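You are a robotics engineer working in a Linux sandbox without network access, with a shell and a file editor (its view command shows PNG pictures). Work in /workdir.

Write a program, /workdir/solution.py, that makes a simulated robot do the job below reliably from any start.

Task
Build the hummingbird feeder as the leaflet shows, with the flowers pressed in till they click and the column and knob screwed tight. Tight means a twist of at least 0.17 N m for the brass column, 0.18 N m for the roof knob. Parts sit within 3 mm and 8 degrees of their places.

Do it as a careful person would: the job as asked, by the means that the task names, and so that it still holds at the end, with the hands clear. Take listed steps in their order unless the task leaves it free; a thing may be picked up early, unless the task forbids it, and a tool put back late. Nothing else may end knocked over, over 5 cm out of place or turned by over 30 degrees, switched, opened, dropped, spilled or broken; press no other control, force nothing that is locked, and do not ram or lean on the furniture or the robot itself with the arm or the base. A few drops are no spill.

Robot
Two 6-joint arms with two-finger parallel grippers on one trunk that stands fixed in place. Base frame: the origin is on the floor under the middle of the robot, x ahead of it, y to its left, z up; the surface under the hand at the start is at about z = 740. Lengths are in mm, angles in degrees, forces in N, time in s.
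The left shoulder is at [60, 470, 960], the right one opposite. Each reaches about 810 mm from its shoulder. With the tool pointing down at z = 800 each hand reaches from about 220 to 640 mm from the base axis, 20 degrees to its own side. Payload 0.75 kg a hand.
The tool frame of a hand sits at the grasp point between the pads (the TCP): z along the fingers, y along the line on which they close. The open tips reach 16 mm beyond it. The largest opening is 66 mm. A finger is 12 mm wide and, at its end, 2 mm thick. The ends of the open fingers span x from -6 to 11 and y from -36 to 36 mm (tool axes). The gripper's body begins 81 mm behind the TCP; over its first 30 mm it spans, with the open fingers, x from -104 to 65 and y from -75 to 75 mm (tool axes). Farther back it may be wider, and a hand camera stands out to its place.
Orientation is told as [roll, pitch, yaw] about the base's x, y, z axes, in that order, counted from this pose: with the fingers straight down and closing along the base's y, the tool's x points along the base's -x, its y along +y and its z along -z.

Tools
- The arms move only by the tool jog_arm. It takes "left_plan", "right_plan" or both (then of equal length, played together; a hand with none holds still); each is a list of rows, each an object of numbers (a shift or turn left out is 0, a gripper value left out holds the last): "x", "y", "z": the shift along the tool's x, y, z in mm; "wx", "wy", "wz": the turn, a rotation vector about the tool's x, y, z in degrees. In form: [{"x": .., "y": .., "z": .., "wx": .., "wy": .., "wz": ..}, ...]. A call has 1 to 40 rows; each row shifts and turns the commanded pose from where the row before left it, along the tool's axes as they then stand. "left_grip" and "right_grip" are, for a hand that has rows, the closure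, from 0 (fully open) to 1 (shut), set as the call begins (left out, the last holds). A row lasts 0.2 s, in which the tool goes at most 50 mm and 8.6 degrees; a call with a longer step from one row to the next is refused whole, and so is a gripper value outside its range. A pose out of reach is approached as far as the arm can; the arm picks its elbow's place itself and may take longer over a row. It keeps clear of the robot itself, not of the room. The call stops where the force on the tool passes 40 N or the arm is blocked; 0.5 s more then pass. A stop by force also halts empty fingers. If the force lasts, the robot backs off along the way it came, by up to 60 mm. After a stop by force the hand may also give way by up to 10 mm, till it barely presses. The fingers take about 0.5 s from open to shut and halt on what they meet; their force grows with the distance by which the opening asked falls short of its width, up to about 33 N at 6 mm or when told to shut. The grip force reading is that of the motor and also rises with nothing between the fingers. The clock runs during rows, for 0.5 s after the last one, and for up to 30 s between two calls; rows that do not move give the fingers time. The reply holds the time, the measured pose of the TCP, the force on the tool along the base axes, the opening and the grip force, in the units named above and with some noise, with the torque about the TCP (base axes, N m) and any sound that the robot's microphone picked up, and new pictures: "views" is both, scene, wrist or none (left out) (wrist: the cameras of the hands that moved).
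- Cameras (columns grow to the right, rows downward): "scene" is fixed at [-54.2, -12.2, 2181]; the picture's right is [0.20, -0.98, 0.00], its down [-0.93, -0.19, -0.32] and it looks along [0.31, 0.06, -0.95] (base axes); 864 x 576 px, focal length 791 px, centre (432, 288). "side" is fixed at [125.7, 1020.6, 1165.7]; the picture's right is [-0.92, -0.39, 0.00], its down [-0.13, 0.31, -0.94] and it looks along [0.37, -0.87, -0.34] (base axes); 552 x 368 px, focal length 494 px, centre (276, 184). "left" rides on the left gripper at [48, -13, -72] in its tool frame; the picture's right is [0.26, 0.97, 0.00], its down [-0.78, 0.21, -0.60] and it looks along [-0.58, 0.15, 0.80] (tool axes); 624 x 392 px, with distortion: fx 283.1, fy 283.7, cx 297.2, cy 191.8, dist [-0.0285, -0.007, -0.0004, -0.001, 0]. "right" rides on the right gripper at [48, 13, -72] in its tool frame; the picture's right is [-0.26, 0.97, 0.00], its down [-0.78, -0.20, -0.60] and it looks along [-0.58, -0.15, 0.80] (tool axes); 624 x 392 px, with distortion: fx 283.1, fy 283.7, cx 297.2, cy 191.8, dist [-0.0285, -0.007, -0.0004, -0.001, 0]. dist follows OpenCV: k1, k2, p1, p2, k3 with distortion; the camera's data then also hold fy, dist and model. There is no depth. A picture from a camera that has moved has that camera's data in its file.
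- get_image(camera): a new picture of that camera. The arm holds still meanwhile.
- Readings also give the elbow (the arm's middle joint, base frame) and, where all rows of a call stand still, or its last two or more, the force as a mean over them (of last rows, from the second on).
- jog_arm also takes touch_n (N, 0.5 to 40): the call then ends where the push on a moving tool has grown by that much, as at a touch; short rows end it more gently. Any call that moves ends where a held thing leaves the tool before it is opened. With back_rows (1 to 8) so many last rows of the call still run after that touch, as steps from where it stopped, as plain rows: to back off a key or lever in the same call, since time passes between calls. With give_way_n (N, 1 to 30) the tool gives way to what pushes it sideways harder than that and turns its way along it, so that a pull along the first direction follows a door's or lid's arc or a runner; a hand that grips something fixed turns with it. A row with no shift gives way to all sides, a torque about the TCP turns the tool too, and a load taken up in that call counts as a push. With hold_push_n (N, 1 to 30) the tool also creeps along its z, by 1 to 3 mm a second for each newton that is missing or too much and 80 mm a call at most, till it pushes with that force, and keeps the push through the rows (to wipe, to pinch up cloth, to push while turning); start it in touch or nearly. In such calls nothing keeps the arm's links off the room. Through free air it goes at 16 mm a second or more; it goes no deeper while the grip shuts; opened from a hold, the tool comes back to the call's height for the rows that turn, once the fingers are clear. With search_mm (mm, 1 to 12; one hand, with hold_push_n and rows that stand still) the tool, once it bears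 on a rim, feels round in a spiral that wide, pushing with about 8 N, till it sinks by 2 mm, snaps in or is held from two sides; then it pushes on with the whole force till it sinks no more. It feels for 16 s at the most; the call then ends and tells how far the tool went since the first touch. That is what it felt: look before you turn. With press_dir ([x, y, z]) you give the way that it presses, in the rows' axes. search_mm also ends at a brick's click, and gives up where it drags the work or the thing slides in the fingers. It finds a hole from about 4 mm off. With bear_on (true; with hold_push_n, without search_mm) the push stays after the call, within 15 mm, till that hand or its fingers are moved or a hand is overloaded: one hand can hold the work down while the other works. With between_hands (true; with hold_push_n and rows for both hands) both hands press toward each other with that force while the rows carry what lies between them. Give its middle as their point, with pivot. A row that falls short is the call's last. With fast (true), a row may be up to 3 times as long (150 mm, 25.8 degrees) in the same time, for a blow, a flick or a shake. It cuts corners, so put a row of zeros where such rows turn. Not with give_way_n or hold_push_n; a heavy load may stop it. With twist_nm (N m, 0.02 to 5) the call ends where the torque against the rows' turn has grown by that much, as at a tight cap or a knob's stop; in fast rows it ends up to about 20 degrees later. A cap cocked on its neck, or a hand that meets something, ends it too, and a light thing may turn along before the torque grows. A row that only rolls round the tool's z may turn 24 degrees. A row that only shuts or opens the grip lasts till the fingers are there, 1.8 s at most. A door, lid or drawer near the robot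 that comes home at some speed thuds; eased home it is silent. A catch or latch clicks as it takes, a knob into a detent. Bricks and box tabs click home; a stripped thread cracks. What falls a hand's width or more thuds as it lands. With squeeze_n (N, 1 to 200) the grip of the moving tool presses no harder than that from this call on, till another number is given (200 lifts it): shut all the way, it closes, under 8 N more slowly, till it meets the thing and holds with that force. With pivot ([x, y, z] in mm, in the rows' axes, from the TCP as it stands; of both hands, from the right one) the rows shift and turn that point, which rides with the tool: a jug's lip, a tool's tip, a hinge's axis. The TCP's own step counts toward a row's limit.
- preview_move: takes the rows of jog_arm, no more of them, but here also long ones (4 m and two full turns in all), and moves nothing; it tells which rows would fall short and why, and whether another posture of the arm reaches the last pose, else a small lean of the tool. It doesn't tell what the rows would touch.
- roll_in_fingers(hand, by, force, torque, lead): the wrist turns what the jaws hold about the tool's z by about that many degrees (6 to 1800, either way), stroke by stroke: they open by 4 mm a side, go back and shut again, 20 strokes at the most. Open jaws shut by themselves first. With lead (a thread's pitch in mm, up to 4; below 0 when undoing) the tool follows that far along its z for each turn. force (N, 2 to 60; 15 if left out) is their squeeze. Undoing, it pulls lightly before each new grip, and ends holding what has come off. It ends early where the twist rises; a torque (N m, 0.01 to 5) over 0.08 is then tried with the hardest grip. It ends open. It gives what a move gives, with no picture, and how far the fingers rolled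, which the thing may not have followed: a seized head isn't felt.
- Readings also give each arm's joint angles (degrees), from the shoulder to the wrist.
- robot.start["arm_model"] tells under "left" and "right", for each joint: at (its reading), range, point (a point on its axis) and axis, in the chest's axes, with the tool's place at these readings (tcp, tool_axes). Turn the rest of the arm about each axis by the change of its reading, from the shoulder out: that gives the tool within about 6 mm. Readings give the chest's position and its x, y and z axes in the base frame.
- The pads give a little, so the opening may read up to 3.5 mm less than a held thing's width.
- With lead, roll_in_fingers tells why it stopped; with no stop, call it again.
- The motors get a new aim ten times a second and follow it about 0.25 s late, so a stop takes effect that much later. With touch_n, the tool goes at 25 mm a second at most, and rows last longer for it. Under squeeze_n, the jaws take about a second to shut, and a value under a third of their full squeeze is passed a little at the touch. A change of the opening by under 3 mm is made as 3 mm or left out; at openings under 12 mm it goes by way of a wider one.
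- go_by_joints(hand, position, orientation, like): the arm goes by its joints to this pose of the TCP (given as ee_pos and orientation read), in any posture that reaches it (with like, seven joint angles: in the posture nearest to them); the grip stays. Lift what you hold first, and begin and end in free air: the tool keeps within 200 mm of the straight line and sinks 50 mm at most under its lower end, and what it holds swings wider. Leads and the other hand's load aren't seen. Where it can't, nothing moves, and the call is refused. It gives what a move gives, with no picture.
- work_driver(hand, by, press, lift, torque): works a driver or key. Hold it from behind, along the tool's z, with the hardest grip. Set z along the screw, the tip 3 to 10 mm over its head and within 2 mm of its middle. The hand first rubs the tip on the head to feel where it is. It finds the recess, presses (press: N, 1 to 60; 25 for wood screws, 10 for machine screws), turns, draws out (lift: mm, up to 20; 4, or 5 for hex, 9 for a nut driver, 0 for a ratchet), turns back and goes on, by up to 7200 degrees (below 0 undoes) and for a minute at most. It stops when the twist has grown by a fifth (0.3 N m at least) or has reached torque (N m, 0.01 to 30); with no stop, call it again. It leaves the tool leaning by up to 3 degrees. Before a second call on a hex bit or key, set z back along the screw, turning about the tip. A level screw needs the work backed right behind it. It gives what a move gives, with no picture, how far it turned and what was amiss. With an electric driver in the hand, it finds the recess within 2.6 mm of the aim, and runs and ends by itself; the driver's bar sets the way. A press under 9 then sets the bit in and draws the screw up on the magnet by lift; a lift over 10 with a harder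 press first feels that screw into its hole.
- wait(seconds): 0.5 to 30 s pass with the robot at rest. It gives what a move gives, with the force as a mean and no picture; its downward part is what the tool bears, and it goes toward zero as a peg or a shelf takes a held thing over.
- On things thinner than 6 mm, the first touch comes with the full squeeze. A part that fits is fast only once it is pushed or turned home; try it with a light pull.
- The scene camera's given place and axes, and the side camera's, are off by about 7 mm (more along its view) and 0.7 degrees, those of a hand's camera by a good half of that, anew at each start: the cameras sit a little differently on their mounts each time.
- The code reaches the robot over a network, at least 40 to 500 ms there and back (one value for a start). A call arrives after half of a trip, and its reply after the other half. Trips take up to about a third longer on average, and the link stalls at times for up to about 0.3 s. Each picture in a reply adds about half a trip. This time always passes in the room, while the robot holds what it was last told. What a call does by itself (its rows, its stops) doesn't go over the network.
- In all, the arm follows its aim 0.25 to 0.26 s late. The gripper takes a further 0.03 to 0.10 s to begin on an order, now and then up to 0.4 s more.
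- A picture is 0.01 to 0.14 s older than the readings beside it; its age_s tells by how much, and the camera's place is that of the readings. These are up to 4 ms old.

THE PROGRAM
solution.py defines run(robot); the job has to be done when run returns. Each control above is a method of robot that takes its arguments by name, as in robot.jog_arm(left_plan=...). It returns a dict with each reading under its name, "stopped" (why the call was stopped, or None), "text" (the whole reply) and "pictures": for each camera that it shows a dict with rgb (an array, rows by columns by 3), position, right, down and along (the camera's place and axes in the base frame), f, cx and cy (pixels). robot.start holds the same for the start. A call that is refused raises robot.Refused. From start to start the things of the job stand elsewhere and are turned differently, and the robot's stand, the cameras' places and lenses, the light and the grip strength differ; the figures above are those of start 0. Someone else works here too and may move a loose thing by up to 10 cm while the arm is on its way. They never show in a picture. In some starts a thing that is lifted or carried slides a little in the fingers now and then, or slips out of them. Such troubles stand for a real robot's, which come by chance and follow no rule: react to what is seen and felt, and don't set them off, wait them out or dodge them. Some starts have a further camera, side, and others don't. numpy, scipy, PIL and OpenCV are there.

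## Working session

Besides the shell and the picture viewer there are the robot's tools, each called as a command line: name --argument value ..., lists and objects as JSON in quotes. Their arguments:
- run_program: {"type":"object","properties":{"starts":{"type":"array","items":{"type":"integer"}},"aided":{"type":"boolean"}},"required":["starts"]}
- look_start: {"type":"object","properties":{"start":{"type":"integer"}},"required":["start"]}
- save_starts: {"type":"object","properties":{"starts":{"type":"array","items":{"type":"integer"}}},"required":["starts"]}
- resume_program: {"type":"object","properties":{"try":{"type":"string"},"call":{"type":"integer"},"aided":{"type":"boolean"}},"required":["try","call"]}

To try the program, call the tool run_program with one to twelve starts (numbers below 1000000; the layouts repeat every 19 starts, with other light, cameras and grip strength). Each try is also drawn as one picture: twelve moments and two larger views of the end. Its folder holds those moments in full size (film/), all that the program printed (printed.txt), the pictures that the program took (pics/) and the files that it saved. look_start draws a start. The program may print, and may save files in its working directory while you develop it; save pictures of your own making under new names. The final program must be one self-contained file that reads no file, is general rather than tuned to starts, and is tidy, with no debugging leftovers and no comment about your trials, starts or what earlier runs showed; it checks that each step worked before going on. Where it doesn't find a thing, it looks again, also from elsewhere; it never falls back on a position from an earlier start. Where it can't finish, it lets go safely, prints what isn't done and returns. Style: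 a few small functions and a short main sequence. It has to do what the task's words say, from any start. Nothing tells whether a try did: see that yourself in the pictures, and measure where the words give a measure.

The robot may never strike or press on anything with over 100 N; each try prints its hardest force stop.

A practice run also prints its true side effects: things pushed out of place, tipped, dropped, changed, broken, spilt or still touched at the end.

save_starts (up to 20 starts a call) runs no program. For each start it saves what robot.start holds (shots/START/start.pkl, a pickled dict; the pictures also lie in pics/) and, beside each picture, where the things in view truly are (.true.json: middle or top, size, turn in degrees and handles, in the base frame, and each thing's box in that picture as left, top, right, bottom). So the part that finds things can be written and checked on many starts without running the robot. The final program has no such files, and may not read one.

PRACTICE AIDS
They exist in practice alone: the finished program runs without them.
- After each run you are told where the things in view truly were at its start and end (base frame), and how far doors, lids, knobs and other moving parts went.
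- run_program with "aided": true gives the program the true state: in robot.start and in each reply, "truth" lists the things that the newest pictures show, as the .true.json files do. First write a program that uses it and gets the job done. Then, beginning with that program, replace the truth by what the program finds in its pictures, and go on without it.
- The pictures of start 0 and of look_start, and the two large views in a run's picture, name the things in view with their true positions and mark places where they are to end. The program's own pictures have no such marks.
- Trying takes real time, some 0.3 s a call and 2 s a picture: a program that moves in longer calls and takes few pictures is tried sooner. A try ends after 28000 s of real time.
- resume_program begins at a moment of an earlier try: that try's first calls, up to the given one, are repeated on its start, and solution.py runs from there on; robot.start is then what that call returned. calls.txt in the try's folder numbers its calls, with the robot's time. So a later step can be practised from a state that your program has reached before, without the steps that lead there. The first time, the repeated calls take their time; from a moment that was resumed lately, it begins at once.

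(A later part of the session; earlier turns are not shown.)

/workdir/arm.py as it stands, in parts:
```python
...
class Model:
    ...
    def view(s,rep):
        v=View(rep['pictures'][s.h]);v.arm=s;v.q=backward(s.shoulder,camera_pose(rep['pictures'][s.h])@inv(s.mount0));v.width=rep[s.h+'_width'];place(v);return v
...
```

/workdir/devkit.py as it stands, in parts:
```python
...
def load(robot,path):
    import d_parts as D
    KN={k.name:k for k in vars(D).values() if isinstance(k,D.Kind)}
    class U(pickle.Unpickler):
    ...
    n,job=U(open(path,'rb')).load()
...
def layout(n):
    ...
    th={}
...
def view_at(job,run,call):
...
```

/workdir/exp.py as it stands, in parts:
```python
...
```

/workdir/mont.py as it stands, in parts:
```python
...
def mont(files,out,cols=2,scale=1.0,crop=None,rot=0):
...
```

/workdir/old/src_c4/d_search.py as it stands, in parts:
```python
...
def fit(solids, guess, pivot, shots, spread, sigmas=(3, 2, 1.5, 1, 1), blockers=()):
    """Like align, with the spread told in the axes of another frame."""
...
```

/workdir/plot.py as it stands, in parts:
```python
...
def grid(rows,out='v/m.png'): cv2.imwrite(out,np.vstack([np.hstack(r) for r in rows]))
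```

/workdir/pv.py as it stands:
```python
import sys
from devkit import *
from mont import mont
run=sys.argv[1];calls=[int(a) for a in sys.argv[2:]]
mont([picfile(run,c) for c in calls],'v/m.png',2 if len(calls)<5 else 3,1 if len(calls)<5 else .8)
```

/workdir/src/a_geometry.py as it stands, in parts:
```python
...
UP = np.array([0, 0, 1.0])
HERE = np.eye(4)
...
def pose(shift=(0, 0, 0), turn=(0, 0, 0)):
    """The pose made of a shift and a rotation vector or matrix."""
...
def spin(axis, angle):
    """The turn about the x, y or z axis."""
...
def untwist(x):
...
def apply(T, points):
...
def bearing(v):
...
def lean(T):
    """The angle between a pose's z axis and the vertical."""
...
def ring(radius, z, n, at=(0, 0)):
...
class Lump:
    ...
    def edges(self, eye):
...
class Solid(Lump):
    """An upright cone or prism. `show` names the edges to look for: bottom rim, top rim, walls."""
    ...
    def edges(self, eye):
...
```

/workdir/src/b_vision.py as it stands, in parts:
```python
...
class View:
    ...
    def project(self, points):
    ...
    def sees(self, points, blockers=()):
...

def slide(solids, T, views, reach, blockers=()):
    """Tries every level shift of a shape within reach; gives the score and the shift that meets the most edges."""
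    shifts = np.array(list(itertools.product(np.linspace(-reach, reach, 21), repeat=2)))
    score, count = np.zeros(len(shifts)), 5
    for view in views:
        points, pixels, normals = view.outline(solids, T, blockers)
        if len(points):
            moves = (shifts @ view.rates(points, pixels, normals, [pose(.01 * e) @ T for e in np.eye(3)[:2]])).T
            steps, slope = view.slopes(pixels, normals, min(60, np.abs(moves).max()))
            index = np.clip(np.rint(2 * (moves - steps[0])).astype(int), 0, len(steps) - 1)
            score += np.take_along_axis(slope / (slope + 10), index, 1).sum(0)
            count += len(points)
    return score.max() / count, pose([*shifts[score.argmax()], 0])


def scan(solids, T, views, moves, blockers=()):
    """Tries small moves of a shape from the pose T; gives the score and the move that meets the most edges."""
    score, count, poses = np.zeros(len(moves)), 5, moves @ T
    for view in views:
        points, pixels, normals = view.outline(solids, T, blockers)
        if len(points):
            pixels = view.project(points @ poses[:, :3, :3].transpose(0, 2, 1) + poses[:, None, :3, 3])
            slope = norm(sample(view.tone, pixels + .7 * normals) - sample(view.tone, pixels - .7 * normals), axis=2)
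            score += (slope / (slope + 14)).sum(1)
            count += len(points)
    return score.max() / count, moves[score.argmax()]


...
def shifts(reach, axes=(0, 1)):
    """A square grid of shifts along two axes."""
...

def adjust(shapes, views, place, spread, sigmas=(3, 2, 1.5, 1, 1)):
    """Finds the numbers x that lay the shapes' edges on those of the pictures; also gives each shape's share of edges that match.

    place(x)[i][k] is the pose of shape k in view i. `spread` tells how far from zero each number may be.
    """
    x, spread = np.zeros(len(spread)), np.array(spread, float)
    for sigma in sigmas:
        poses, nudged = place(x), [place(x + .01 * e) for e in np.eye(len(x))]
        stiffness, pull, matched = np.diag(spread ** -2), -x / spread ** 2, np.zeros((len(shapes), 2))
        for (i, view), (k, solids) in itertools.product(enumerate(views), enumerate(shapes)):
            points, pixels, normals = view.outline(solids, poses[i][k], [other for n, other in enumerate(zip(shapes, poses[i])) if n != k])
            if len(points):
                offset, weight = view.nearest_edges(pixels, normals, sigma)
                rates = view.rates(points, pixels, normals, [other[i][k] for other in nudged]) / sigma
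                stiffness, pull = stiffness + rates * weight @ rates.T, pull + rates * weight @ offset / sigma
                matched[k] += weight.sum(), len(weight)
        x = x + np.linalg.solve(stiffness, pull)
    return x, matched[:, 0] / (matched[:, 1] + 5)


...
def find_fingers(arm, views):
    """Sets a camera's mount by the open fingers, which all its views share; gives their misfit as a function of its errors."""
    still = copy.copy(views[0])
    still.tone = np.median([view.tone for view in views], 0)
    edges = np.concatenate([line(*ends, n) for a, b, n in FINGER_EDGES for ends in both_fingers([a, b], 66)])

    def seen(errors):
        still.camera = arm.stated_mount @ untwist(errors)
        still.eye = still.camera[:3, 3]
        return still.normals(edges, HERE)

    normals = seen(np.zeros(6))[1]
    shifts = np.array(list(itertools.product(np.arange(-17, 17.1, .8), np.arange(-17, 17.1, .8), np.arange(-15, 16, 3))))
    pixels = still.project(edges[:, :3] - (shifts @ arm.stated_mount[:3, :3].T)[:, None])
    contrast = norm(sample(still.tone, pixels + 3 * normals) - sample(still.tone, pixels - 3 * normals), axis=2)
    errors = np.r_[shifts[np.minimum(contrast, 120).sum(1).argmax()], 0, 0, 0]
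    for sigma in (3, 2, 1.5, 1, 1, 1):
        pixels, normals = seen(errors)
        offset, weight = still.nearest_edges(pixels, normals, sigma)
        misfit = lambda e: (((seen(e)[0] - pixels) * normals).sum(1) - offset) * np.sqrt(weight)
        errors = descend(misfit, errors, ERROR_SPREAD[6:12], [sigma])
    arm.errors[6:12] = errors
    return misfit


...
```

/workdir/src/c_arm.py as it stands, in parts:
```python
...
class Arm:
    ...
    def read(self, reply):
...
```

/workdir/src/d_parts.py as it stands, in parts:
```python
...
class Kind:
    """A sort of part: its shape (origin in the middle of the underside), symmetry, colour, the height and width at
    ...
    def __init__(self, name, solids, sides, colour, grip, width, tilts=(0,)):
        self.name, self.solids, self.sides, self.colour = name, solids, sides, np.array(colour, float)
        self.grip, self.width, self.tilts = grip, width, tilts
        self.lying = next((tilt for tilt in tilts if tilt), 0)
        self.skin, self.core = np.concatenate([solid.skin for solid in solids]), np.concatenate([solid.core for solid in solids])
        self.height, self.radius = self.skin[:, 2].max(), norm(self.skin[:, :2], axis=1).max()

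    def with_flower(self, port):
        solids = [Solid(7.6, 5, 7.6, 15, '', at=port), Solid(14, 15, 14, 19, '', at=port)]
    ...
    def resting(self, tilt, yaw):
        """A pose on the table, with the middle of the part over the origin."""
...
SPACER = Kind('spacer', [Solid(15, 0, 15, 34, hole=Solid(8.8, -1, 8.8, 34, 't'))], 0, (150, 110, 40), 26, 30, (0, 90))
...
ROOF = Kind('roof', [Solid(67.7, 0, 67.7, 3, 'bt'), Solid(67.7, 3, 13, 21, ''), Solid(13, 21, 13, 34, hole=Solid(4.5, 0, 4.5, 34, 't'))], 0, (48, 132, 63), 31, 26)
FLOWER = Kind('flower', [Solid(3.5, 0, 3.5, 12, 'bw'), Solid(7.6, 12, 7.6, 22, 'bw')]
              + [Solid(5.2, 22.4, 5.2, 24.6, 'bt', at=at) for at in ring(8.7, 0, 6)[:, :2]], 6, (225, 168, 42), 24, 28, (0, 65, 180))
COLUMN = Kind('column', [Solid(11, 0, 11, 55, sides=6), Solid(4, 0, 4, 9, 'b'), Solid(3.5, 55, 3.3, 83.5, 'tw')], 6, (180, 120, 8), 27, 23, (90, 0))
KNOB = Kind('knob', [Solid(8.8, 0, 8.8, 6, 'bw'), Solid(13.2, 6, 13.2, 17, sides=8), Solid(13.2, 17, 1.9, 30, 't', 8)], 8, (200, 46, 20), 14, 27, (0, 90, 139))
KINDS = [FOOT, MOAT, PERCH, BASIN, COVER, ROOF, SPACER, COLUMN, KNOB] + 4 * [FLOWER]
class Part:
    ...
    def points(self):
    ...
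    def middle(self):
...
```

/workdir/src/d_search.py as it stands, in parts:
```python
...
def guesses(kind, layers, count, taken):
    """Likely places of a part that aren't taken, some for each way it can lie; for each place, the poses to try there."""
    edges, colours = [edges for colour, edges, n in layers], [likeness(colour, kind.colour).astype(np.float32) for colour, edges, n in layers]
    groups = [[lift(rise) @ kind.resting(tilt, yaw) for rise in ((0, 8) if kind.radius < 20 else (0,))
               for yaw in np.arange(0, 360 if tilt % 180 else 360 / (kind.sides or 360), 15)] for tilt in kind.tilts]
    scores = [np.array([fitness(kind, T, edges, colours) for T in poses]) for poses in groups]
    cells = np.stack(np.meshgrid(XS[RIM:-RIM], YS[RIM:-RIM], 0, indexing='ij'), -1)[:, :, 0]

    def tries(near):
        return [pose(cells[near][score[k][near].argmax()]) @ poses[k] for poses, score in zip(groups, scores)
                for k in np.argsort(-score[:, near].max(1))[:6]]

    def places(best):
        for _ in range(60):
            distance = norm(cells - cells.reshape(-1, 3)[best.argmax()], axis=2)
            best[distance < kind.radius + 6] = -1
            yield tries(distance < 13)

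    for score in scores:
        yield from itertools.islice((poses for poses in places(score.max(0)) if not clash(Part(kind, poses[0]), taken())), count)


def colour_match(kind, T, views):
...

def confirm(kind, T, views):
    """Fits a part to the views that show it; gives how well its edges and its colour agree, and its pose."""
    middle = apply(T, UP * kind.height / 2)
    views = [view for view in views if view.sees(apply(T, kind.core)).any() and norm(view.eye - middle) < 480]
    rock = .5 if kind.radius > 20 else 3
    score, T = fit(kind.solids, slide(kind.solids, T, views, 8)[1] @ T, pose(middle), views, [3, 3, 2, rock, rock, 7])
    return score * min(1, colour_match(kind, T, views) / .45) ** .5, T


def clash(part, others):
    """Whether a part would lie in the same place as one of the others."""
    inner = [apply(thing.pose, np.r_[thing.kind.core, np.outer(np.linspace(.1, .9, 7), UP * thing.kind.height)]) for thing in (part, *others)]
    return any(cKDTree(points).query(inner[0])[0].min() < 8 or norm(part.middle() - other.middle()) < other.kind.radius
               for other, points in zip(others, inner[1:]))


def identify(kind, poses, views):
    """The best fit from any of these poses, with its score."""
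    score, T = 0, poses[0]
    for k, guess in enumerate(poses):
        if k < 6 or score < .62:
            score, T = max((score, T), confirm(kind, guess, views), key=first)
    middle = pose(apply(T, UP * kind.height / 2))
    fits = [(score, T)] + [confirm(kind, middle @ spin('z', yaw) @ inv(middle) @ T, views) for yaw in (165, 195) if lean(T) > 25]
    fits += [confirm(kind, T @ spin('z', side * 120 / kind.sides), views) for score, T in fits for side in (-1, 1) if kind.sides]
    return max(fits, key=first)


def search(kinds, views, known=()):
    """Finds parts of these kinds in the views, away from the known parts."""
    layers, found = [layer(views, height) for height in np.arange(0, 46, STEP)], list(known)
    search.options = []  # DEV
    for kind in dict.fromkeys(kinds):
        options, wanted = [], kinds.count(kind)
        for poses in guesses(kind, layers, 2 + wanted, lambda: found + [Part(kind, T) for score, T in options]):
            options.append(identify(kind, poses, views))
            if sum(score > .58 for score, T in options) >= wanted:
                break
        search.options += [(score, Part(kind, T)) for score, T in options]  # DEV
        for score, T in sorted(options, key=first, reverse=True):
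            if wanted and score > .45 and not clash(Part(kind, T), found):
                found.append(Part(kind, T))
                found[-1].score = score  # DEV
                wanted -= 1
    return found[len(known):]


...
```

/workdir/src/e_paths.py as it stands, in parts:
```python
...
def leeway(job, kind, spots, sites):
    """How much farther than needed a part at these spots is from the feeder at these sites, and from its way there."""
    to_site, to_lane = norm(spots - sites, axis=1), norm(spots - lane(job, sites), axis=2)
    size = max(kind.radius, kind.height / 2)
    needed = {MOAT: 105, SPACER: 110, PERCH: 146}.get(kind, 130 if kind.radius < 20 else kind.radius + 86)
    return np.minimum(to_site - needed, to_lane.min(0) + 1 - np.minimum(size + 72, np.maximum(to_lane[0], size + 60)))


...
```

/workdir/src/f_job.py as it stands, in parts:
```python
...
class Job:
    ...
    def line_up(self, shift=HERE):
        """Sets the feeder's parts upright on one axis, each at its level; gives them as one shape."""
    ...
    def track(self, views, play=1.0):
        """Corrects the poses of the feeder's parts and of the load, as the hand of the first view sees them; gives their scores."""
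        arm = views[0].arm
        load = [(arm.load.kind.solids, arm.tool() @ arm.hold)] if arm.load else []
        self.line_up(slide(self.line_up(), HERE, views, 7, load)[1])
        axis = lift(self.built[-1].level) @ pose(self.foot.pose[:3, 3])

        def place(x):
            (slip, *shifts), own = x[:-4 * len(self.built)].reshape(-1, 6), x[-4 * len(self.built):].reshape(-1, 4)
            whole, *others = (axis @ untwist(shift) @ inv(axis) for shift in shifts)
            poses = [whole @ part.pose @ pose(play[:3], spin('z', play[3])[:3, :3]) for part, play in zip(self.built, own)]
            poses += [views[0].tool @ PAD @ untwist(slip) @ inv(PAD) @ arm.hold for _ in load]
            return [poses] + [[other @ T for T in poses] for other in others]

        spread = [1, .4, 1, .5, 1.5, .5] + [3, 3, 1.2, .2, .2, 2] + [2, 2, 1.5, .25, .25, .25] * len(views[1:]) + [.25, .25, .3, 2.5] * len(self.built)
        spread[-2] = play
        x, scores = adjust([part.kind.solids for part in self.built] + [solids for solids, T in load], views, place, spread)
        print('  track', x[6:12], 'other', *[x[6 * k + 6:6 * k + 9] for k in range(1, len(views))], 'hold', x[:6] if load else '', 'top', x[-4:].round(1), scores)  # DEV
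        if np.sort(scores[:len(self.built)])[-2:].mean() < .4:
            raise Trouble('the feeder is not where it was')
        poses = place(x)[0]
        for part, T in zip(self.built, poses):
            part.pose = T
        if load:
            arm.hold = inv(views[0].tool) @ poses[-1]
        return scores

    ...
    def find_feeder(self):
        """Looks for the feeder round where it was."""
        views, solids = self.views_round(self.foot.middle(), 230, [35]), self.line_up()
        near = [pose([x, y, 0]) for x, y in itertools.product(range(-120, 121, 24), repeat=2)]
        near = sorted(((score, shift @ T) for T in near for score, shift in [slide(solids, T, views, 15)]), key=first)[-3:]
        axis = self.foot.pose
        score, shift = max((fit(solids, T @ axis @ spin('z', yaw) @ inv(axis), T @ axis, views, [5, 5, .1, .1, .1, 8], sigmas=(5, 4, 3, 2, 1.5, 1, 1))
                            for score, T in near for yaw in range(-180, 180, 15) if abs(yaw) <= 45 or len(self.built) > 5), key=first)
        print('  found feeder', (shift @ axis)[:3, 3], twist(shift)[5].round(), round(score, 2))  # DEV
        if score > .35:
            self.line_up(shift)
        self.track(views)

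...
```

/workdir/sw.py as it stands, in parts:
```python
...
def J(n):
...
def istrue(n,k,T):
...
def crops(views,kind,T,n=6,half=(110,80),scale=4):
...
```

View /workdir/v/m.png

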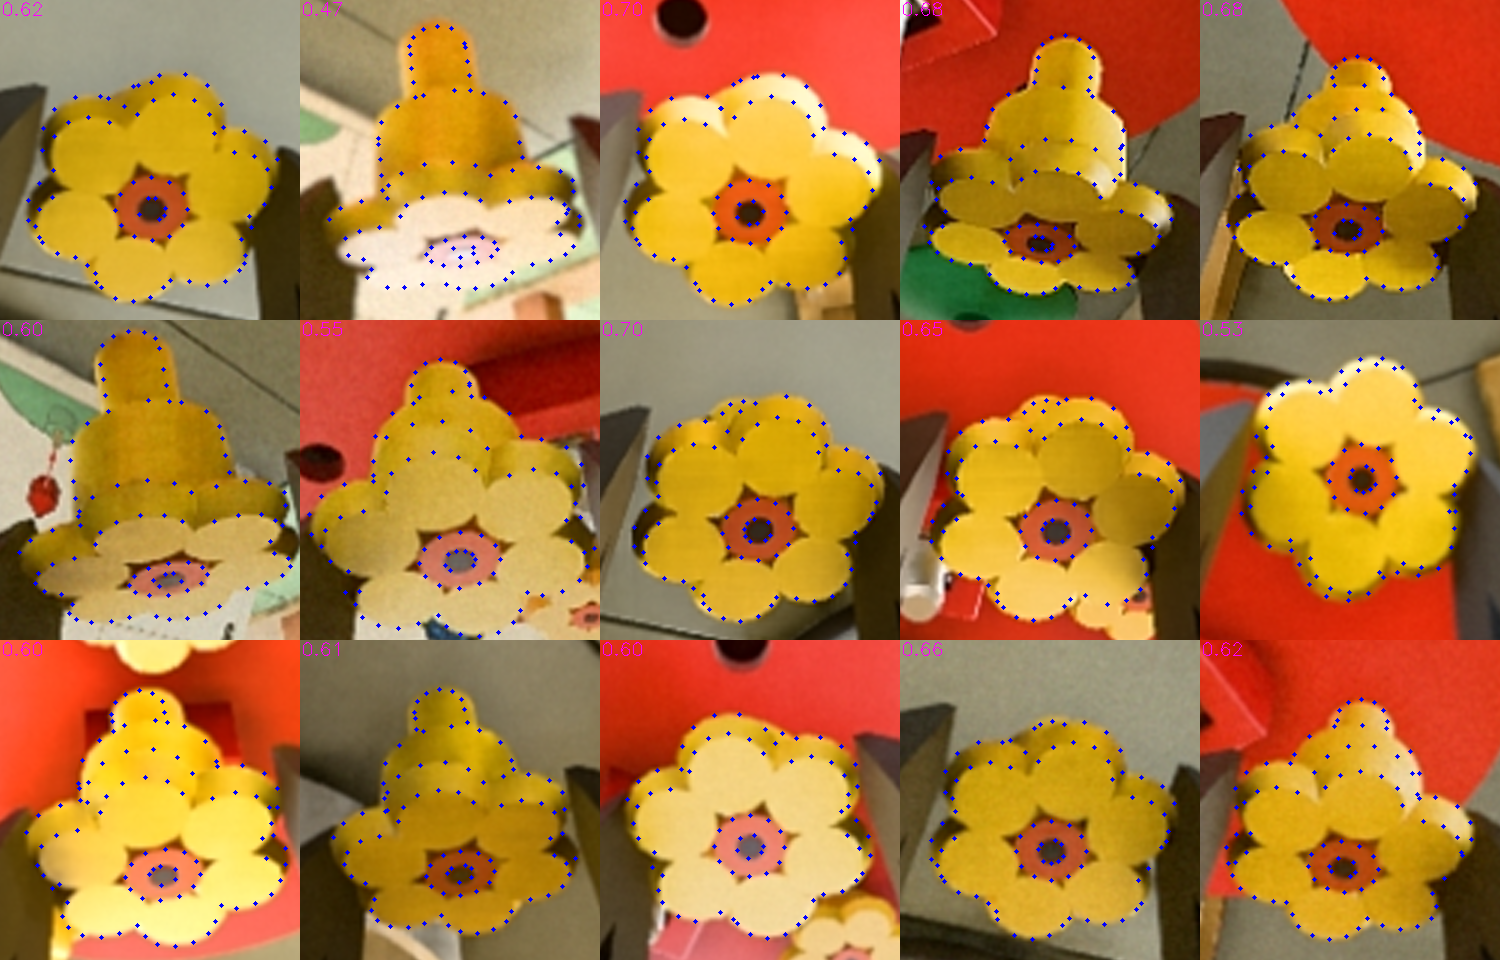

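```bash
cd /workdir; cp -r src old/src_041
python3 - <<'EOF'
def sub(f,a,b,n=1):
    s=open('src/'+f).read();assert s.count(a)>=1,(f,a);open('src/'+f,'w').write(s.replace(a,b) if n==0 else s.replace(a,b,n))
def cut(f,a,b,new=''):
    s=open('src/'+f).read();i=s.index(a);j=s.index(b,i);open('src/'+f,'w').write(s[:i]+new+s[j:])
cut('b_vision.py','def slide(','def scan(')
sub('b_vision.py','def adjust(shapes, views, place, spread, sigmas=(3, 2, 1.5, 1, 1)):','def adjust(shapes, views, place, spread, sigmas=(3, 2, 1.5, 1, 1), start=0):')
sub('b_vision.py','x, spread = np.zeros(len(spread)), np.array(spread, float)','x, spread = np.zeros(len(spread)) + start, np.array(spread, float)')
sub('d_search.py','slide(kind.solids, T, views, 8)[1] @ T','scan(kind.solids, T, views, shifts(8))[1] @ T')
sub('f_job.py','slide(self.line_up(), HERE, views, 7, load)[1]','scan(self.line_up(), HERE, views, shifts(7), load)[1]')
sub('f_job.py','[slide(solids, T, views, 15)]','[scan(solids, T, views, shifts(15))]')
sub('f_job.py','(slip, *shifts), own','(slip, *moves), own')
sub('f_job.py','untwist(shift) @ inv(axis) for shift in shifts)','untwist(move) @ inv(axis) for move in moves)')
sub('b_vision.py','''    shifts = np.array(list(itertools.product(np.arange(-17, 17.1, .8), np.arange(-17, 17.1, .8), np.arange(-15, 16, 3))))
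    pixels = still.project(edges[:, :3] - (shifts @''','''    grid = np.array(list(itertools.product(np.arange(-17, 17.1, .8), np.arange(-17, 17.1, .8), np.arange(-15, 16, 3))))
    pixels = still.project(edges[:, :3] - (grid @''')
sub('b_vision.py','np.r_[shifts[np.minimum','np.r_[grid[np.minimum')
cut('d_parts.py',"FLOWER = Kind(","COLUMN = Kind(",'''FLOWER = Kind('flower', [Solid(3.6, 0, 3.6, 12, 'bw'), Solid(8, 12, 8, 24, 'bw'), *map(petal, ring(9, 0, 6)[:, :2]),
                         Solid(4, 26, 4, 27, 't'), Solid(1.5, 26, 1.5, 27.1, 't')], 6, (225, 168, 42), 25, 27, (0, 65, 180))
''')
sub('d_parts.py',"PORTS = ",'''def petal(at):
    solid = Solid(5.4, 24, 4.3, 26.6, 'bt', at=at)
    solid.fixed = solid.fixed[(solid.fixed[:, :2] - at) @ at > 0]
    return solid


PORTS = ''')
EOF
cat sw.py | head -40; ls /tmp/s*/state_survey.pkl runs/04*/state_survey.pkl
```

```text
from exp import *
import time
PATHS={0:'runs/008_start0',7:'runs/024_start7',**{n:f'runs/025_start{n}' for n in(3,5,6,11,14,16,17)}}
def J(n):
    job=load(None,f'/tmp/s{n}/state_survey.pkl')
    for v in job.views: v.lens=np.r_[np.c_[np.diag(v.focal),v.middle],[UP]]
    return job
def istrue(n,k,T):
    import d_parts as DP
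    m=apply(T,UP*k.height/2);return any(getattr(DP,TN.get(t['name'],'POST')) is k and norm((m-t['centre'])[:2])<14 and abs(lean(T)-t['tilt'])<20 for t in layout(n))
def crops(views,kind,T,n=6,half=(110,80),scale=4):
    m=apply(T,UP*kind.height/2);ims=[]
    for v in sorted(views,key=lambda v:norm(v.eye-m)):
        u=v.project(m[None])[0]
        if v.sees(m[None])[0] and len(ims)<n:
            im=overlay(v,[(kind.solids,T)],scale=scale);ims.append(cv2.getRectSubPix(im,(2*half[0],2*half[1]),tuple(u*scale)))
    return np.hstack(ims+[ims[0]*0]*(n-len(ims)))[...,::-1]
KN={k.name:k for k in KINDS}
def found(n): return [Part(KN[k],T) for k,T in pickle.load(open(f'/tmp/F{n}.pkl','rb'))]
def topview(P,F,label=''):
    im=np.zeros((205,620),np.float32);P=P[np.argsort(P[:,2])];i=((640-P[:,0])/2).astype(int);j=((600-P[:,1])/2).astype(int);ok=(i>=0)&(i<205)&(j>=0)&(j<620)
    im[i[ok],j[ok]]=P[ok,2]-TABLE
    im=cv2.applyColorMap(np.clip(im/80*255,0,255).astype(np.uint8),cv2.COLORMAP_TURBO)*(im>0)[...,None].astype(np.uint8)
    for p in F: cv2.polylines(im,[cv2.convexHull((([600,640]-p.points()[:,1::-1])/2).astype(np.int32))],True,(120,120,120))
    cv2.putText(im,label,(3,15),0,.6,(255,255,255));return im
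/tmp/s0/state_survey.pkl
/tmp/s11/state_survey.pkl
/tmp/s14/state_survey.pkl
/tmp/s16/state_survey.pkl
/tmp/s17/state_survey.pkl
/tmp/s3/state_survey.pkl
/tmp/s5/state_survey.pkl
/tmp/s6/state_survey.pkl
/tmp/s7/state_survey.pkl
runs/041_start1/state_survey.pkl
runs/041_start14/state_survey.pkl
runs/041_start16/state_survey.pkl
runs/041_start2/state_survey.pkl
runs/041_start3/state_survey.pkl
runs/041_start5/state_survey.pkl
runs/041_start6/state_survey.pkl
runs/041_start7/state_survey.pkl
```

```bash
cd /workdir; sed -i "s/Solid(4, 26, 4, 27, 't'), Solid(1.5, 26, 1.5, 27.1, 't')\]/Solid(4, 26, 4, 27, 't', hole=Solid(1.5, 26, 1.5, 27, 't'))]/" src/d_parts.py
cat > t14.py <<'EOF'
from sw import *
for a in sys.argv[1:]:
    if a.startswith('t'): n=int(a[1:]);job=J(n)
    else: n=int(a.split('start')[1]);job=load(None,f'runs/{a}/state_survey.pkl')
    t=time.time();P=search(KINDS,job.views);t=time.time()-t
    F=search([FLOWER],job.views,P);fo=max(s for s,p in search.options)
    print(a,len(P),'wrong:',[(p.kind.name,p.pose[:3,3].round(),round(p.score,2)) for p in P if not istrue(n,p.kind,p.pose)],'small',np.round([p.score for p in P[6:]],2),'z',np.round([p.pose[2,3]-740 for p in P[9:]],1),'big',round(min(p.score for p in P[:6]),2),'false %.2f'%fo,'%.0fs'%t,flush=True)
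EOF
(python3 t14.py 041_start1 041_start2 041_start3 041_start5 041_start6 t0 > /tmp/a.txt &  python3 t14.py 041_start7 041_start14 041_start16 t11 t17 t3 > /tmp/b.txt; wait); cat /tmp/a.txt /tmp/b.txt
```

```text
041_start1 13 wrong: [] small [0.78 0.7  0.8  0.75 0.75 0.75 0.6 ] z [0.8 0.7 1.1 0.7] big 0.68 false 0.46 26s
041_start2 13 wrong: [] small [0.8  0.69 0.7  0.77 0.75 0.74 0.71] z [ 0.3 -1.3  0.4  0.6] big 0.69 false 0.42 20s
041_start3 13 wrong: [] small [0.81 0.73 0.75 0.74 0.74 0.68 0.56] z [0.1 0.4 1.2 7.9] big 0.64 false 0.47 48s
041_start5 13 wrong: [] small [0.83 0.74 0.72 0.81 0.75 0.72 0.71] z [1.8 1.3 1.5 2.7] big 0.66 false 0.42 21s
041_start6 13 wrong: [] small [0.8  0.81 0.77 0.78 0.78 0.78 0.64] z [ 0.5  0.3  0.8 -1.5] big 0.71 false 0.54 28s
t0 13 wrong: [] small [0.8  0.76 0.75 0.76 0.76 0.74 0.73] z [0.3 1.1 1.8 1. ] big 0.68 false 0.39 25s
041_start7 13 wrong: [] small [0.84 0.73 0.75 0.77 0.77 0.76 0.74] z [2.3 1.6 1.6 1.8] big 0.65 false 0.45 22s
041_start14 13 wrong: [] small [0.83 0.74 0.78 0.77 0.76 0.75 0.75] z [3.9 2.9 4.  2.9] big 0.69 false 0.49 23s
041_start16 13 wrong: [] small [0.88 0.79 0.8  0.8  0.8  0.79 0.78] z [ 0.7 -0.3  0.3 -1.3] big 0.74 false 0.56 20s
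t11 13 wrong: [] small [0.78 0.74 0.75 0.76 0.74 0.73 0.71] z [1.2 8.7 3.5 0.8] big 0.68 false 0.47 24s
t17 13 wrong: [] small [0.87 0.77 0.8  0.78 0.77 0.76 0.75] z [ 1.9  2.5 10.2  1.3] big 0.73 false 0.45 22s
t3 13 wrong: [('flower', array([ 378., -156.,  773.]), np.float64(0.57))] small [0.83 0.73 0.77 0.77 0.76 0.69 0.57] z [ 2.5  2.9  3.4 33. ] big 0.62 false 0.53 52s
```

```bash
cd /workdir; cat > t15.py <<'EOF'
from sw import *
from mont import mont
ims=[]
for a in sys.argv[2:]:
    if a.startswith('t'): n=int(a[1:]);job=J(n)
    else: n=int(a.split('start')[1]);job=load(None,f'runs/{a}/state_survey.pkl')
    P=[p for p in job.loose+job.built if p.kind is not FLOWER]
    search([FLOWER]*6,job.views,P)
    for s,p in sorted(search.options,key=first,reverse=True)[:7]:
        ok=istrue(n,FLOWER,p.pose)
        if s<.7 and s>.44:
            print(a,ok,round(s,2),'col %.2f'%colour_match(FLOWER,p.pose,job.views),p.middle().round(),'low %.1f'%(p.points()[:,2].min()-740),round(lean(p.pose)))
            ims.append(crops(job.views,FLOWER,p.pose,3,(75,60))[...,::-1].copy());cv2.putText(ims[-1],f'{a} {s:.2f}',(1,12),0,.5,(255,0,255))
mont(ims,sys.argv[1],3)
EOF
(python3 t15.py v/m1.png 041_start1 041_start3 041_start6 > /tmp/a.txt &  python3 t15.py v/m2.png 041_start16 t3 041_start14 > /tmp/b.txt; wait); cat /tmp/a.txt /tmp/b.txt; python3 mont.py v/m1.png v/m2.png -c 1; python3 - <<'EOF'
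from devkit import *
print([(t['centre'],t['tilt']) for t in layout(3) if 'flower' in t['name']])
EOF
```

```text
041_start1 True 0.6 col 0.37 [ 286. -349.  754.] low 0.6 1
041_start1 False 0.46 col 0.44 [ 441. -602.  757.] low 8.2 66
041_start1 False 0.44 col 0.30 [ 613. -532.  756.] low 7.2 66
041_start3 True 0.68 col 0.58 [532.  28. 755.] low 1.1 2
041_start3 True 0.56 col 0.46 [ 374. -159.  754.] low 4.7 64
041_start3 False 0.47 col 0.53 [ 378. -159.  754.] low 0.7 2
041_start3 False 0.46 col 0.44 [ 426. -586.  756.] low 2.0 176
041_start6 True 0.64 col 0.37 [ 297. -444.  752.] low -1.6 2
041_start6 False 0.54 col 0.30 [ 605. -532.  756.] low 7.2 67
041_start6 False 0.54 col 0.34 [ 593. -540.  761.] low 7.3 2
041_start6 False 0.5 col 0.51 [350. -83. 764.] low 10.1 177
041_start16 False 0.56 col 0.34 [ 600. -535.  756.] low 7.2 67
041_start16 False 0.5 col 0.45 [ 373. -231.  749.] low -0.7 70
041_start16 False 0.49 col 0.43 [ 371. -274.  752.] low 2.1 70
[([513.0, -367.0, 753.0], 0), ([334.0, -147.0, 753.0], 0), ([532.0, 35.0, 753.0], 0), ([382.0, -152.0, 749.0], 65)]Traceback (most recent call last):
  File "/workdir/t15.py", line 7, in <module>
    P=[p for p in job.loose+job.built if p.kind is not FLOWER]
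                  ^^^^^^^^^
AttributeError: 'Job' object has no attribute 'loose'
```

View /workdir/v/m.png

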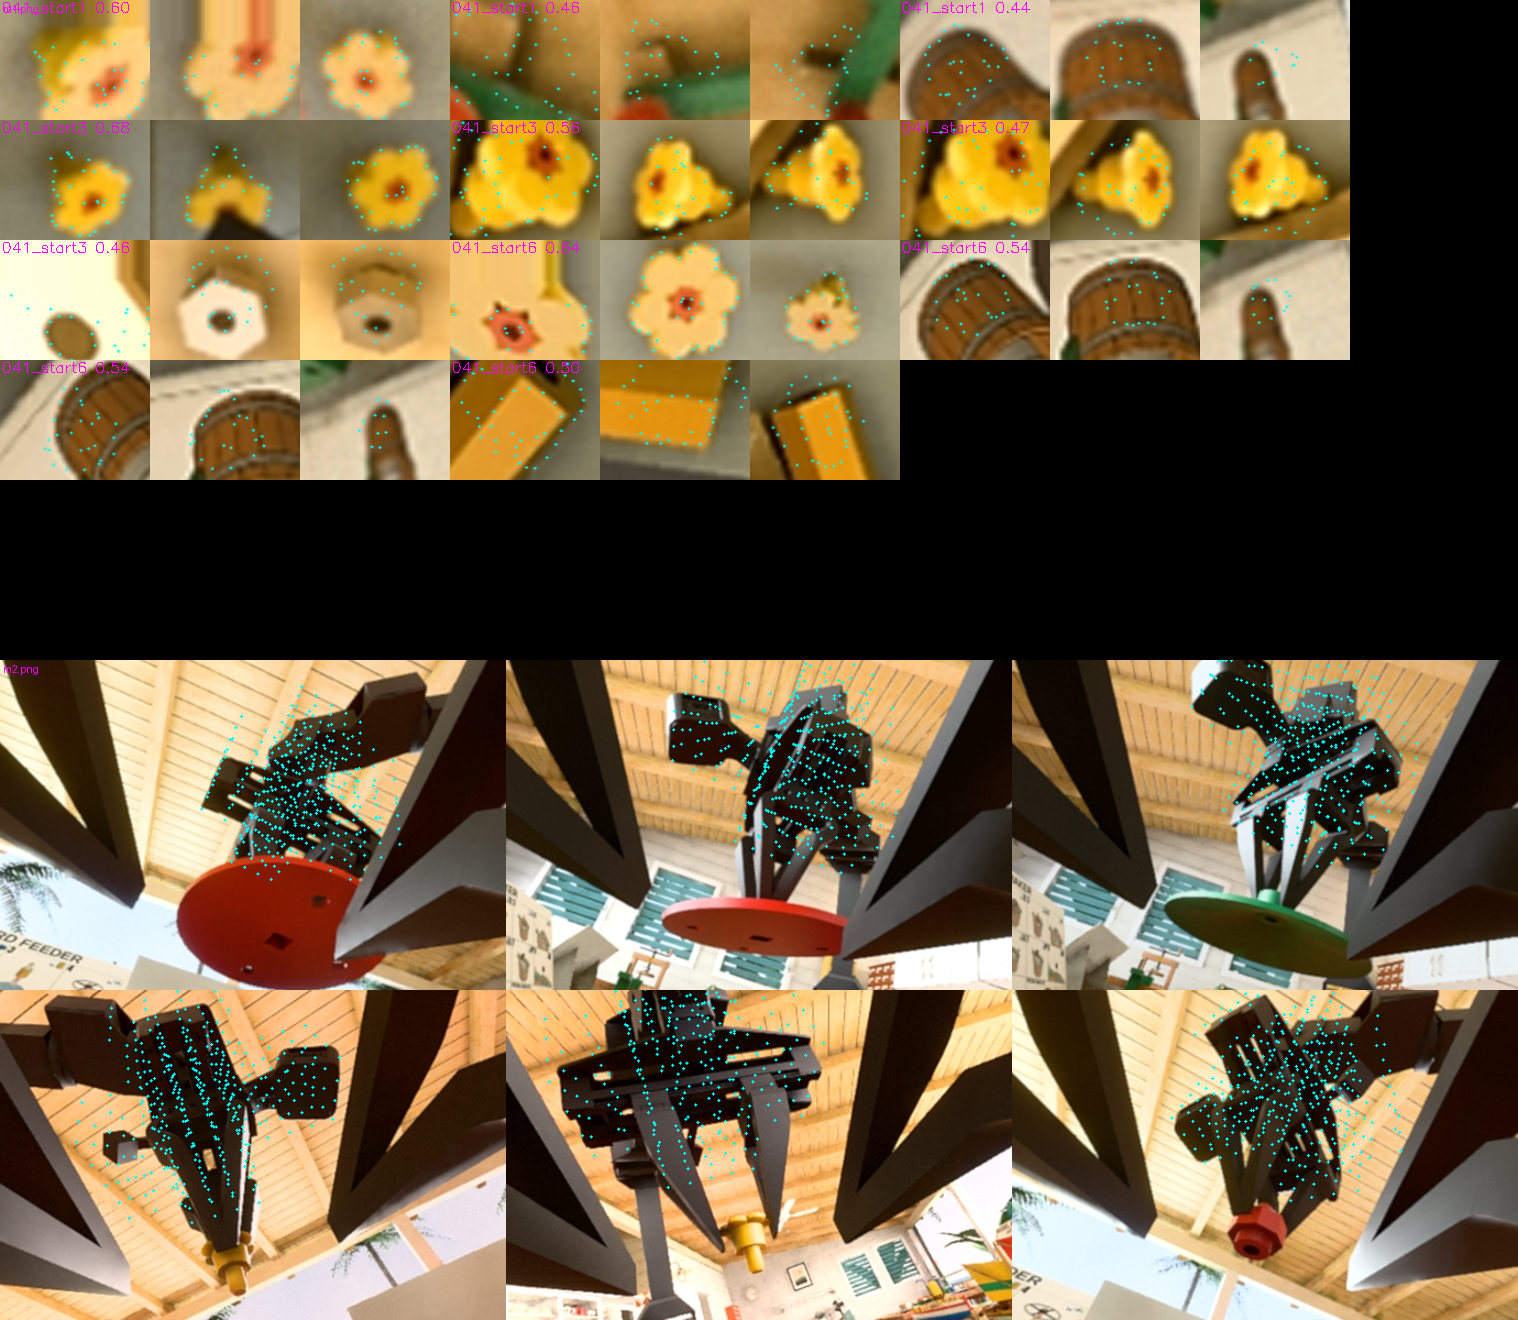

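```bash
cd /workdir; cat > t16.py <<'EOF'
from sw import *
from mont import mont
ims=[]
for a,c in (('041_start3',(382,-152)),('t3',(382,-152))):
    job=J(3) if a=='t3' else load(None,f'runs/{a}/state_survey.pkl')
    views=[v for v in job.views if v.sees(np.array([[*c,750.]])).any() and norm(v.eye-[*c,750])<480];print(len(views))
    R=[]
    for tilt in (0,65,180):
      for rise in (0,8):
        r=[]
        for yaw in range(0,360 if tilt==65 else 60,15):
            T=pose([c[0]-3,c[1]-3,rise])@FLOWER.resting(tilt,yaw)
            s,M=scan(FLOWER.solids,T,views,shifts(10));r.append((s,yaw,M@T))
        r.sort(key=first,reverse=True)
        print(tilt,rise,[(round(float(s),2),y,round(float(confirm(FLOWER,T,views)[0]),2)) for s,y,T in r[:3]])
        R+=[confirm(FLOWER,T@spin('z',k),views) for s,y,T in r[:2] for k in (-15,15)]
    s,T=max(R,key=first);print(s,apply(T,13.5*UP),lean(T),bearing(T[:,2]),apply(T,FLOWER.skin)[:,2].min())
    ims.append(crops(job.views,FLOWER,T,6,(110,90),5)[...,::-1].copy())
mont(ims,'v/m.png',1)
EOF
python3 t16.py
```

```text
6
0 0 [(0.54, 0, 0.47), (0.53, 45, 0.45), (0.52, 30, 0.48)]
0 8 [(0.49, 15, 0.45), (0.49, 45, 0.42), (0.49, 30, 0.41)]
65 0 [(0.69, 225, 0.75), (0.63, 240, 0.61), (0.61, 210, 0.6)]
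65 8 [(0.61, 225, 0.59), (0.58, 345, 0.55), (0.57, 240, 0.5)]
180 0 [(0.59, 0, 0.54), (0.59, 15, 0.51), (0.58, 30, 0.52)]
180 8 [(0.57, 15, 0.53), (0.56, 45, 0.46), (0.56, 0, 0.53)]
0.7625599256103464 [ 379.82 -155.66  749.05] 65.20486879883059 -133.73459685349633 740.2553391628612
6
0 0 [(0.53, 30, 0.46), (0.53, 0, 0.49), (0.52, 15, 0.45)]
0 8 [(0.5, 0, 0.42), (0.49, 15, 0.41), (0.48, 45, 0.45)]
65 0 [(0.65, 225, 0.73), (0.6, 240, 0.61), (0.59, 120, 0.55)]
65 8 [(0.63, 225, 0.67), (0.6, 240, 0.61), (0.6, 0, 0.53)]
180 0 [(0.58, 0, 0.55), (0.57, 45, 0.52), (0.57, 30, 0.49)]
180 8 [(0.58, 30, 0.54), (0.58, 15, 0.54), (0.57, 0, 0.55)]
0.7834038609605531 [ 379.77 -155.34  750.94] 64.83918022367156 -133.04098681180022 742.0683258295102
```

View /workdir/v/m.png

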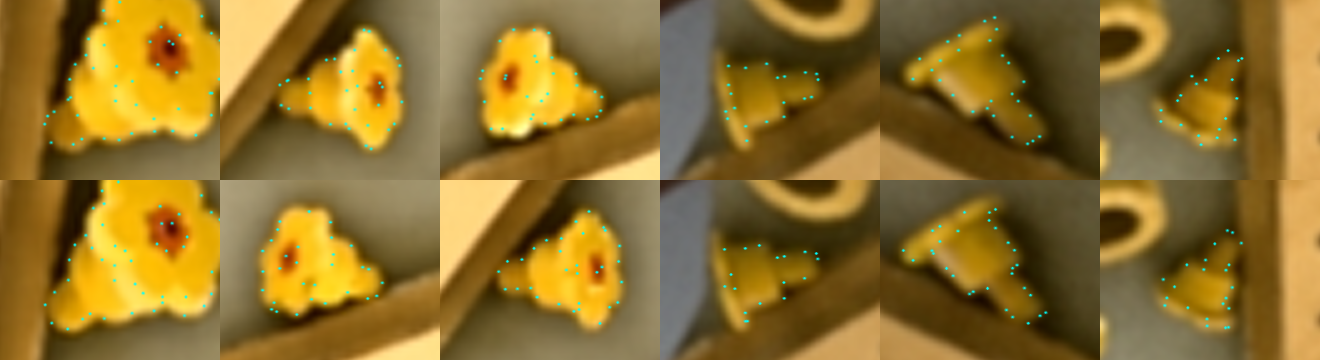

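```bash
cd /workdir; cat > ed.py <<'EOF'
def sub(f,a,b,n=1):
    s=open('/workdir/src/'+f).read();assert s.count(a)>=1,(f,a);open('/workdir/src/'+f,'w').write(s.replace(a,b) if n==0 else s.replace(a,b,n))
def cut(f,a,b,new=''):
    s=open('/workdir/src/'+f).read();i=s.index(a);j=s.index(b,i) if b else len(s);open('/workdir/src/'+f,'w').write(s[:i]+new+s[j:])
EOF
python3 - <<'EOF'
from ed import *
cut('d_search.py','    def tries(near):','    def places(best):','''    def tries(near):
        options = [(score[near].max(), pose(cells[near][score[near].argmax()]) @ T) for score, T in zip(np.concatenate(scores), sum(groups, []))]
        return [T for score, T in sorted(options, key=first, reverse=True)]

''')
cut('d_search.py','def confirm(','def clash(','''def showing(views, kind, T):
    return [view for view in views if view.sees(apply(T, kind.core)).any() and norm(view.eye - T[:3, 3]) < 480]


def confirm(kind, T, views):
    """Fits a part to the views that show it; gives how well its edges and its colour agree, and its pose."""
    views, rock = showing(views, kind, T), .5 if kind.radius > 20 else 3
    T = scan(kind.solids, T, views, shifts(8))[1] @ T
    score, T = fit(kind.solids, T, pose(apply(T, UP * kind.height / 2)), views, [3, 3, 2, rock, rock, 7])
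    return score * min(1, colour_match(kind, T, views) / .45) ** .5, T


''')
cut('d_search.py','def identify(','def search(','''def identify(kind, poses, views):
    """The best fit from any of these poses, with its score."""
    views = showing(views, kind, poses[0])
    scans = sorted(((score, move @ T) for T in poses for score, move in [scan(kind.solids, T, views, shifts(10))]), key=first)
    score, T = max((confirm(kind, T, views) for score, T in scans[-4:]), key=first)
    return max([(score, T)] + [confirm(kind, T @ spin('z', side * 120 / kind.sides), views) for side in (-1, 1) if kind.sides], key=first)


''')
sub('d_search.py','score > .58 for','score > .65 for')
EOF
cat > t15.py <<'EOF'
from sw import *
def distinct(k,T,views):
    views=showing(views,k,T);m=shifts(10)[::7];return scan(k.solids,T,views,shifts(1))[0]-np.median([scan(k.solids,T,views,M[None])[0] for M in m[::4]])
for a in sys.argv[1:]:
    if a.startswith('t'): n=int(a[1:]);job=J(n)
    else: n=int(a.split('start')[1]);job=load(None,f'runs/{a}/state_survey.pkl')
    t=time.time();P=search(KINDS,job.views);t=time.time()-t
    print(a,len(P),'%.0fs'%t,'wrong:',[(p.kind.name,p.pose[:3,3].round(),round(p.score,2)) for p in P if not istrue(n,p.kind,p.pose)],' '.join('%.2f/%.2f'%(p.score,distinct(p.kind,p.pose,job.views)) for p in P))
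    o=[]
    for k in (SPACER,COLUMN,KNOB,FLOWER):
        search([k],job.views,P);s,p=max(search.options,key=first);o.append('%s %.2f/%.2f %s'%(k.name,s,distinct(k,p.pose,job.views),p.middle()[:2].round()))
    print('    false',*o,flush=True)
EOF
(python3 t15.py 041_start1 041_start3 041_start6 t11 > /tmp/a.txt &  python3 t15.py 041_start16 t3 041_start14 041_start5 > /tmp/b.txt; wait); cat /tmp/a.txt /tmp/b.txt
```

```text
041_start1 13 46s wrong: [] 0.68/0.21 0.70/0.29 0.80/0.21 0.86/0.31 0.84/0.36 0.75/0.30 0.77/0.31 0.71/0.25 0.80/0.27 0.75/0.35 0.75/0.34 0.74/0.33 0.59/0.31
    false spacer 0.55/0.09 [ 620. -548.] column 0.38/0.10 [ 504. -562.] knob 0.27/0.09 [ 484. -611.] flower 0.46/0.06 [ 305. -246.]
041_start3 13 20s wrong: [] 0.64/0.21 0.68/0.26 0.78/0.20 0.79/0.29 0.88/0.39 0.80/0.35 0.82/0.30 0.73/0.28 0.75/0.25 0.76/0.37 0.75/0.21 0.74/0.31 0.70/0.27
    false spacer 0.49/0.10 [ 403. -236.] column 0.38/0.07 [ 388. -204.] knob 0.25/0.09 [ 486. -560.] flower 0.52/0.13 [ 426. -585.]
041_start6 13 38s wrong: [] 0.71/0.22 0.83/0.29 0.81/0.21 0.86/0.30 0.92/0.44 0.81/0.34 0.80/0.28 0.81/0.30 0.78/0.30 0.79/0.36 0.78/0.37 0.77/0.32 0.64/0.36
    false spacer 0.61/0.14 [ 604. -537.] column 0.45/0.00 [ 624. -532.] knob 0.28/0.13 [ 599. -527.] flower 0.51/0.13 [ 371. -105.]
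t11 13 22s wrong: [] 0.68/0.22 0.72/0.25 0.73/0.17 0.82/0.27 0.82/0.37 0.75/0.30 0.78/0.28 0.74/0.24 0.75/0.26 0.76/0.34 0.74/0.30 0.73/0.37 0.71/0.33
    false spacer 0.55/0.14 [558. 515.] column 0.43/0.07 [555. 517.] knob 0.26/0.10 [554. 514.] flower 0.48/0.14 [ 377. -287.]
041_start16 13 29s wrong: [] 0.74/0.24 0.81/0.30 0.82/0.21 0.90/0.34 0.88/0.37 0.83/0.34 0.88/0.34 0.81/0.32 0.80/0.31 0.80/0.36 0.80/0.39 0.80/0.29 0.78/0.35
    false spacer 0.57/0.17 [ 603. -543.] column 0.44/0.06 [ 403. -237.] knob 0.43/0.10 [ 450. -619.] flower 0.76/0.27 [358. -91.]
t3 13 20s wrong: [] 0.62/0.20 0.67/0.25 0.79/0.20 0.79/0.29 0.88/0.39 0.79/0.34 0.83/0.29 0.73/0.29 0.77/0.26 0.77/0.37 0.76/0.30 0.75/0.22 0.71/0.26
    false spacer 0.48/0.13 [ 409. -586.] column 0.38/0.05 [ 387. -203.] knob 0.19/0.23 [ 428. -584.] flower 0.47/0.06 [ 378. -145.]
041_start14 13 23s wrong: [] 0.69/0.21 0.79/0.29 0.79/0.20 0.86/0.31 0.89/0.41 0.84/0.34 0.84/0.31 0.73/0.24 0.77/0.30 0.77/0.35 0.76/0.36 0.76/0.33 0.73/0.29
    false spacer 0.55/0.10 [ 599. -540.] column 0.51/0.11 [ 369. -405.] knob 0.27/0.11 [ 441. -606.] flower 0.47/0.12 [ 596. -544.]
041_start5 13 24s wrong: [] 0.66/0.21 0.75/0.27 0.67/0.14 0.77/0.24 0.87/0.40 0.81/0.32 0.83/0.29 0.74/0.26 0.72/0.26 0.81/0.34 0.74/0.37 0.72/0.35 0.72/0.19
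    false spacer 0.47/0.20 [ 371. -297.] column 0.37/0.05 [ 342. -256.] knob 0.28/0.14 [ 606. -580.] flower 0.43/0.12 [ 383. -156.]
```

```bash
cd /workdir; python3 - <<'EOF'
from ed import *
sub('b_vision.py','"""Tries small moves of a shape from the pose T; gives the score and the move that meets the most edges."""','"""Tries small moves of a shape from the pose T; gives how far the one that meets the most edges stands out, and that move."""')
sub('b_vision.py','return score.max() / count, moves[score.argmax()]','return (score.max() - np.median(score)) / count, moves[score.argmax()]')
cut('d_search.py','def confirm(','def clash(','''def confirm(kind, T, views):
    """Fits a part to the views that show it; gives how well its edges and its colour agree, and its pose."""
    views, rock = showing(views, kind, T), 3 if kind.small else .5
    contrast, move = scan(kind.solids, T, views, shifts(8))
    score, T = fit(kind.solids, move @ T, pose(apply(move @ T, UP * kind.height / 2)), views, [3, 3, 2, rock, rock, 7])
    return score * np.sqrt(min(1, colour_match(kind, T, views) / .45) * min(1, contrast / (.2 if kind.small else .1))), T


''')
sub('d_search.py','if kind.radius < 20 else (0,)','if kind.small else (0,)')
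sub('d_search.py','score > .45 and','score > .52 and')
sub('e_paths.py','130 if kind.radius < 20 else','130 if kind.small else')
sub('d_parts.py',"norm(self.skin[:, :2], axis=1).max()\n","norm(self.skin[:, :2], axis=1).max()\n        self.small = self.radius < 20\n")
EOF
sed -i "s/' '.join('%.2f\/%.2f'%(p.score,distinct(p.kind,p.pose,job.views)) for p in P)/' '.join('%.2f'%p.score for p in P)/; s/'%s %.2f\/%.2f %s'%(k.name,s,distinct(k,p.pose,job.views),p.middle()\[:2\].round())/'%s %.2f %s'%(k.name,s,p.middle()[:2].round())/" t15.py
(python3 t15.py 041_start1 041_start3 041_start6 t11 t17 > /tmp/a.txt &  python3 t15.py 041_start16 t3 041_start14 041_start5 041_start7 > /tmp/b.txt; wait); cat /tmp/a.txt /tmp/b.txt
```

```text
041_start1 13 31s wrong: [] 0.68 0.70 0.80 0.86 0.84 0.75 0.77 0.68 0.80 0.75 0.75 0.74 0.59
    false spacer 0.53 [ 370. -276.] column 0.26 [ 504. -583.] knob 0.19 [ 611. -539.] flower 0.40 [ 387. -633.]
041_start3 13 21s wrong: [] 0.64 0.68 0.78 0.79 0.88 0.80 0.82 0.73 0.75 0.76 0.74 0.71 0.70
    false spacer 0.38 [ 414. -225.] column 0.26 [ 543. -496.] knob 0.21 [ 428. -587.] flower 0.43 [ 429. -587.]
041_start6 13 37s wrong: [] 0.71 0.83 0.81 0.86 0.92 0.81 0.80 0.79 0.78 0.79 0.78 0.77 0.64
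    false spacer 0.54 [ 605. -536.] column 0.32 [ 617. -529.] knob 0.22 [ 599. -527.] flower 0.40 [ 383. -560.]
t11 13 26s wrong: [] 0.68 0.72 0.73 0.82 0.82 0.75 0.78 0.74 0.75 0.76 0.74 0.73 0.71
    false spacer 0.46 [552. 517.] column 0.29 [540. 519.] knob 0.18 [554. 514.] flower 0.34 [ 376. -284.]
t17 13 31s wrong: [] 0.73 0.74 0.76 0.83 0.89 0.81 0.87 0.72 0.80 0.77 0.77 0.76 0.75
    false spacer 0.53 [624. 526.] column 0.72 [ 445. -452.] knob 0.19 [ 490. -239.] flower 0.77 [ 420. -400.]
041_start16 13 19s wrong: [] 0.74 0.81 0.82 0.90 0.88 0.83 0.88 0.81 0.80 0.80 0.80 0.80 0.78
    false spacer 0.43 [ 362. -204.] column 0.25 [ 612. -545.] knob 0.21 [625. 162.] flower 0.78 [358. -91.]
t3 13 20s wrong: [] 0.62 0.67 0.79 0.79 0.88 0.79 0.79 0.73 0.77 0.77 0.76 0.71 0.71
    false spacer 0.41 [ 416. -226.] column 0.23 [ 544. -461.] knob 0.19 [ 428. -585.] flower 0.39 [ 429. -586.]
041_start14 13 28s wrong: [] 0.69 0.79 0.79 0.86 0.89 0.84 0.73 0.69 0.77 0.77 0.76 0.76 0.73
    false spacer 0.48 [ 362. -275.] column 0.40 [ 368. -396.] knob 0.22 [ 377. -563.] flower 0.45 [ 377. -563.]
041_start5 13 46s wrong: [] 0.66 0.75 0.67 0.77 0.87 0.81 0.83 0.64 0.72 0.81 0.74 0.72 0.62
    false spacer 0.46 [ 371. -291.] column 0.20 [ 358. -296.] knob 0.21 [ 618. -584.] flower 0.32 [ 390. -609.]
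041_start7 13 25s wrong: [] 0.65 0.78 0.77 0.83 0.83 0.77 0.84 0.75 0.76 0.77 0.76 0.76 0.74
    false spacer 0.39 [ 616. -488.] column 0.22 [ 492. -547.] knob 0.29 [633. 214.] flower 0.35 [ 378. -509.]
```

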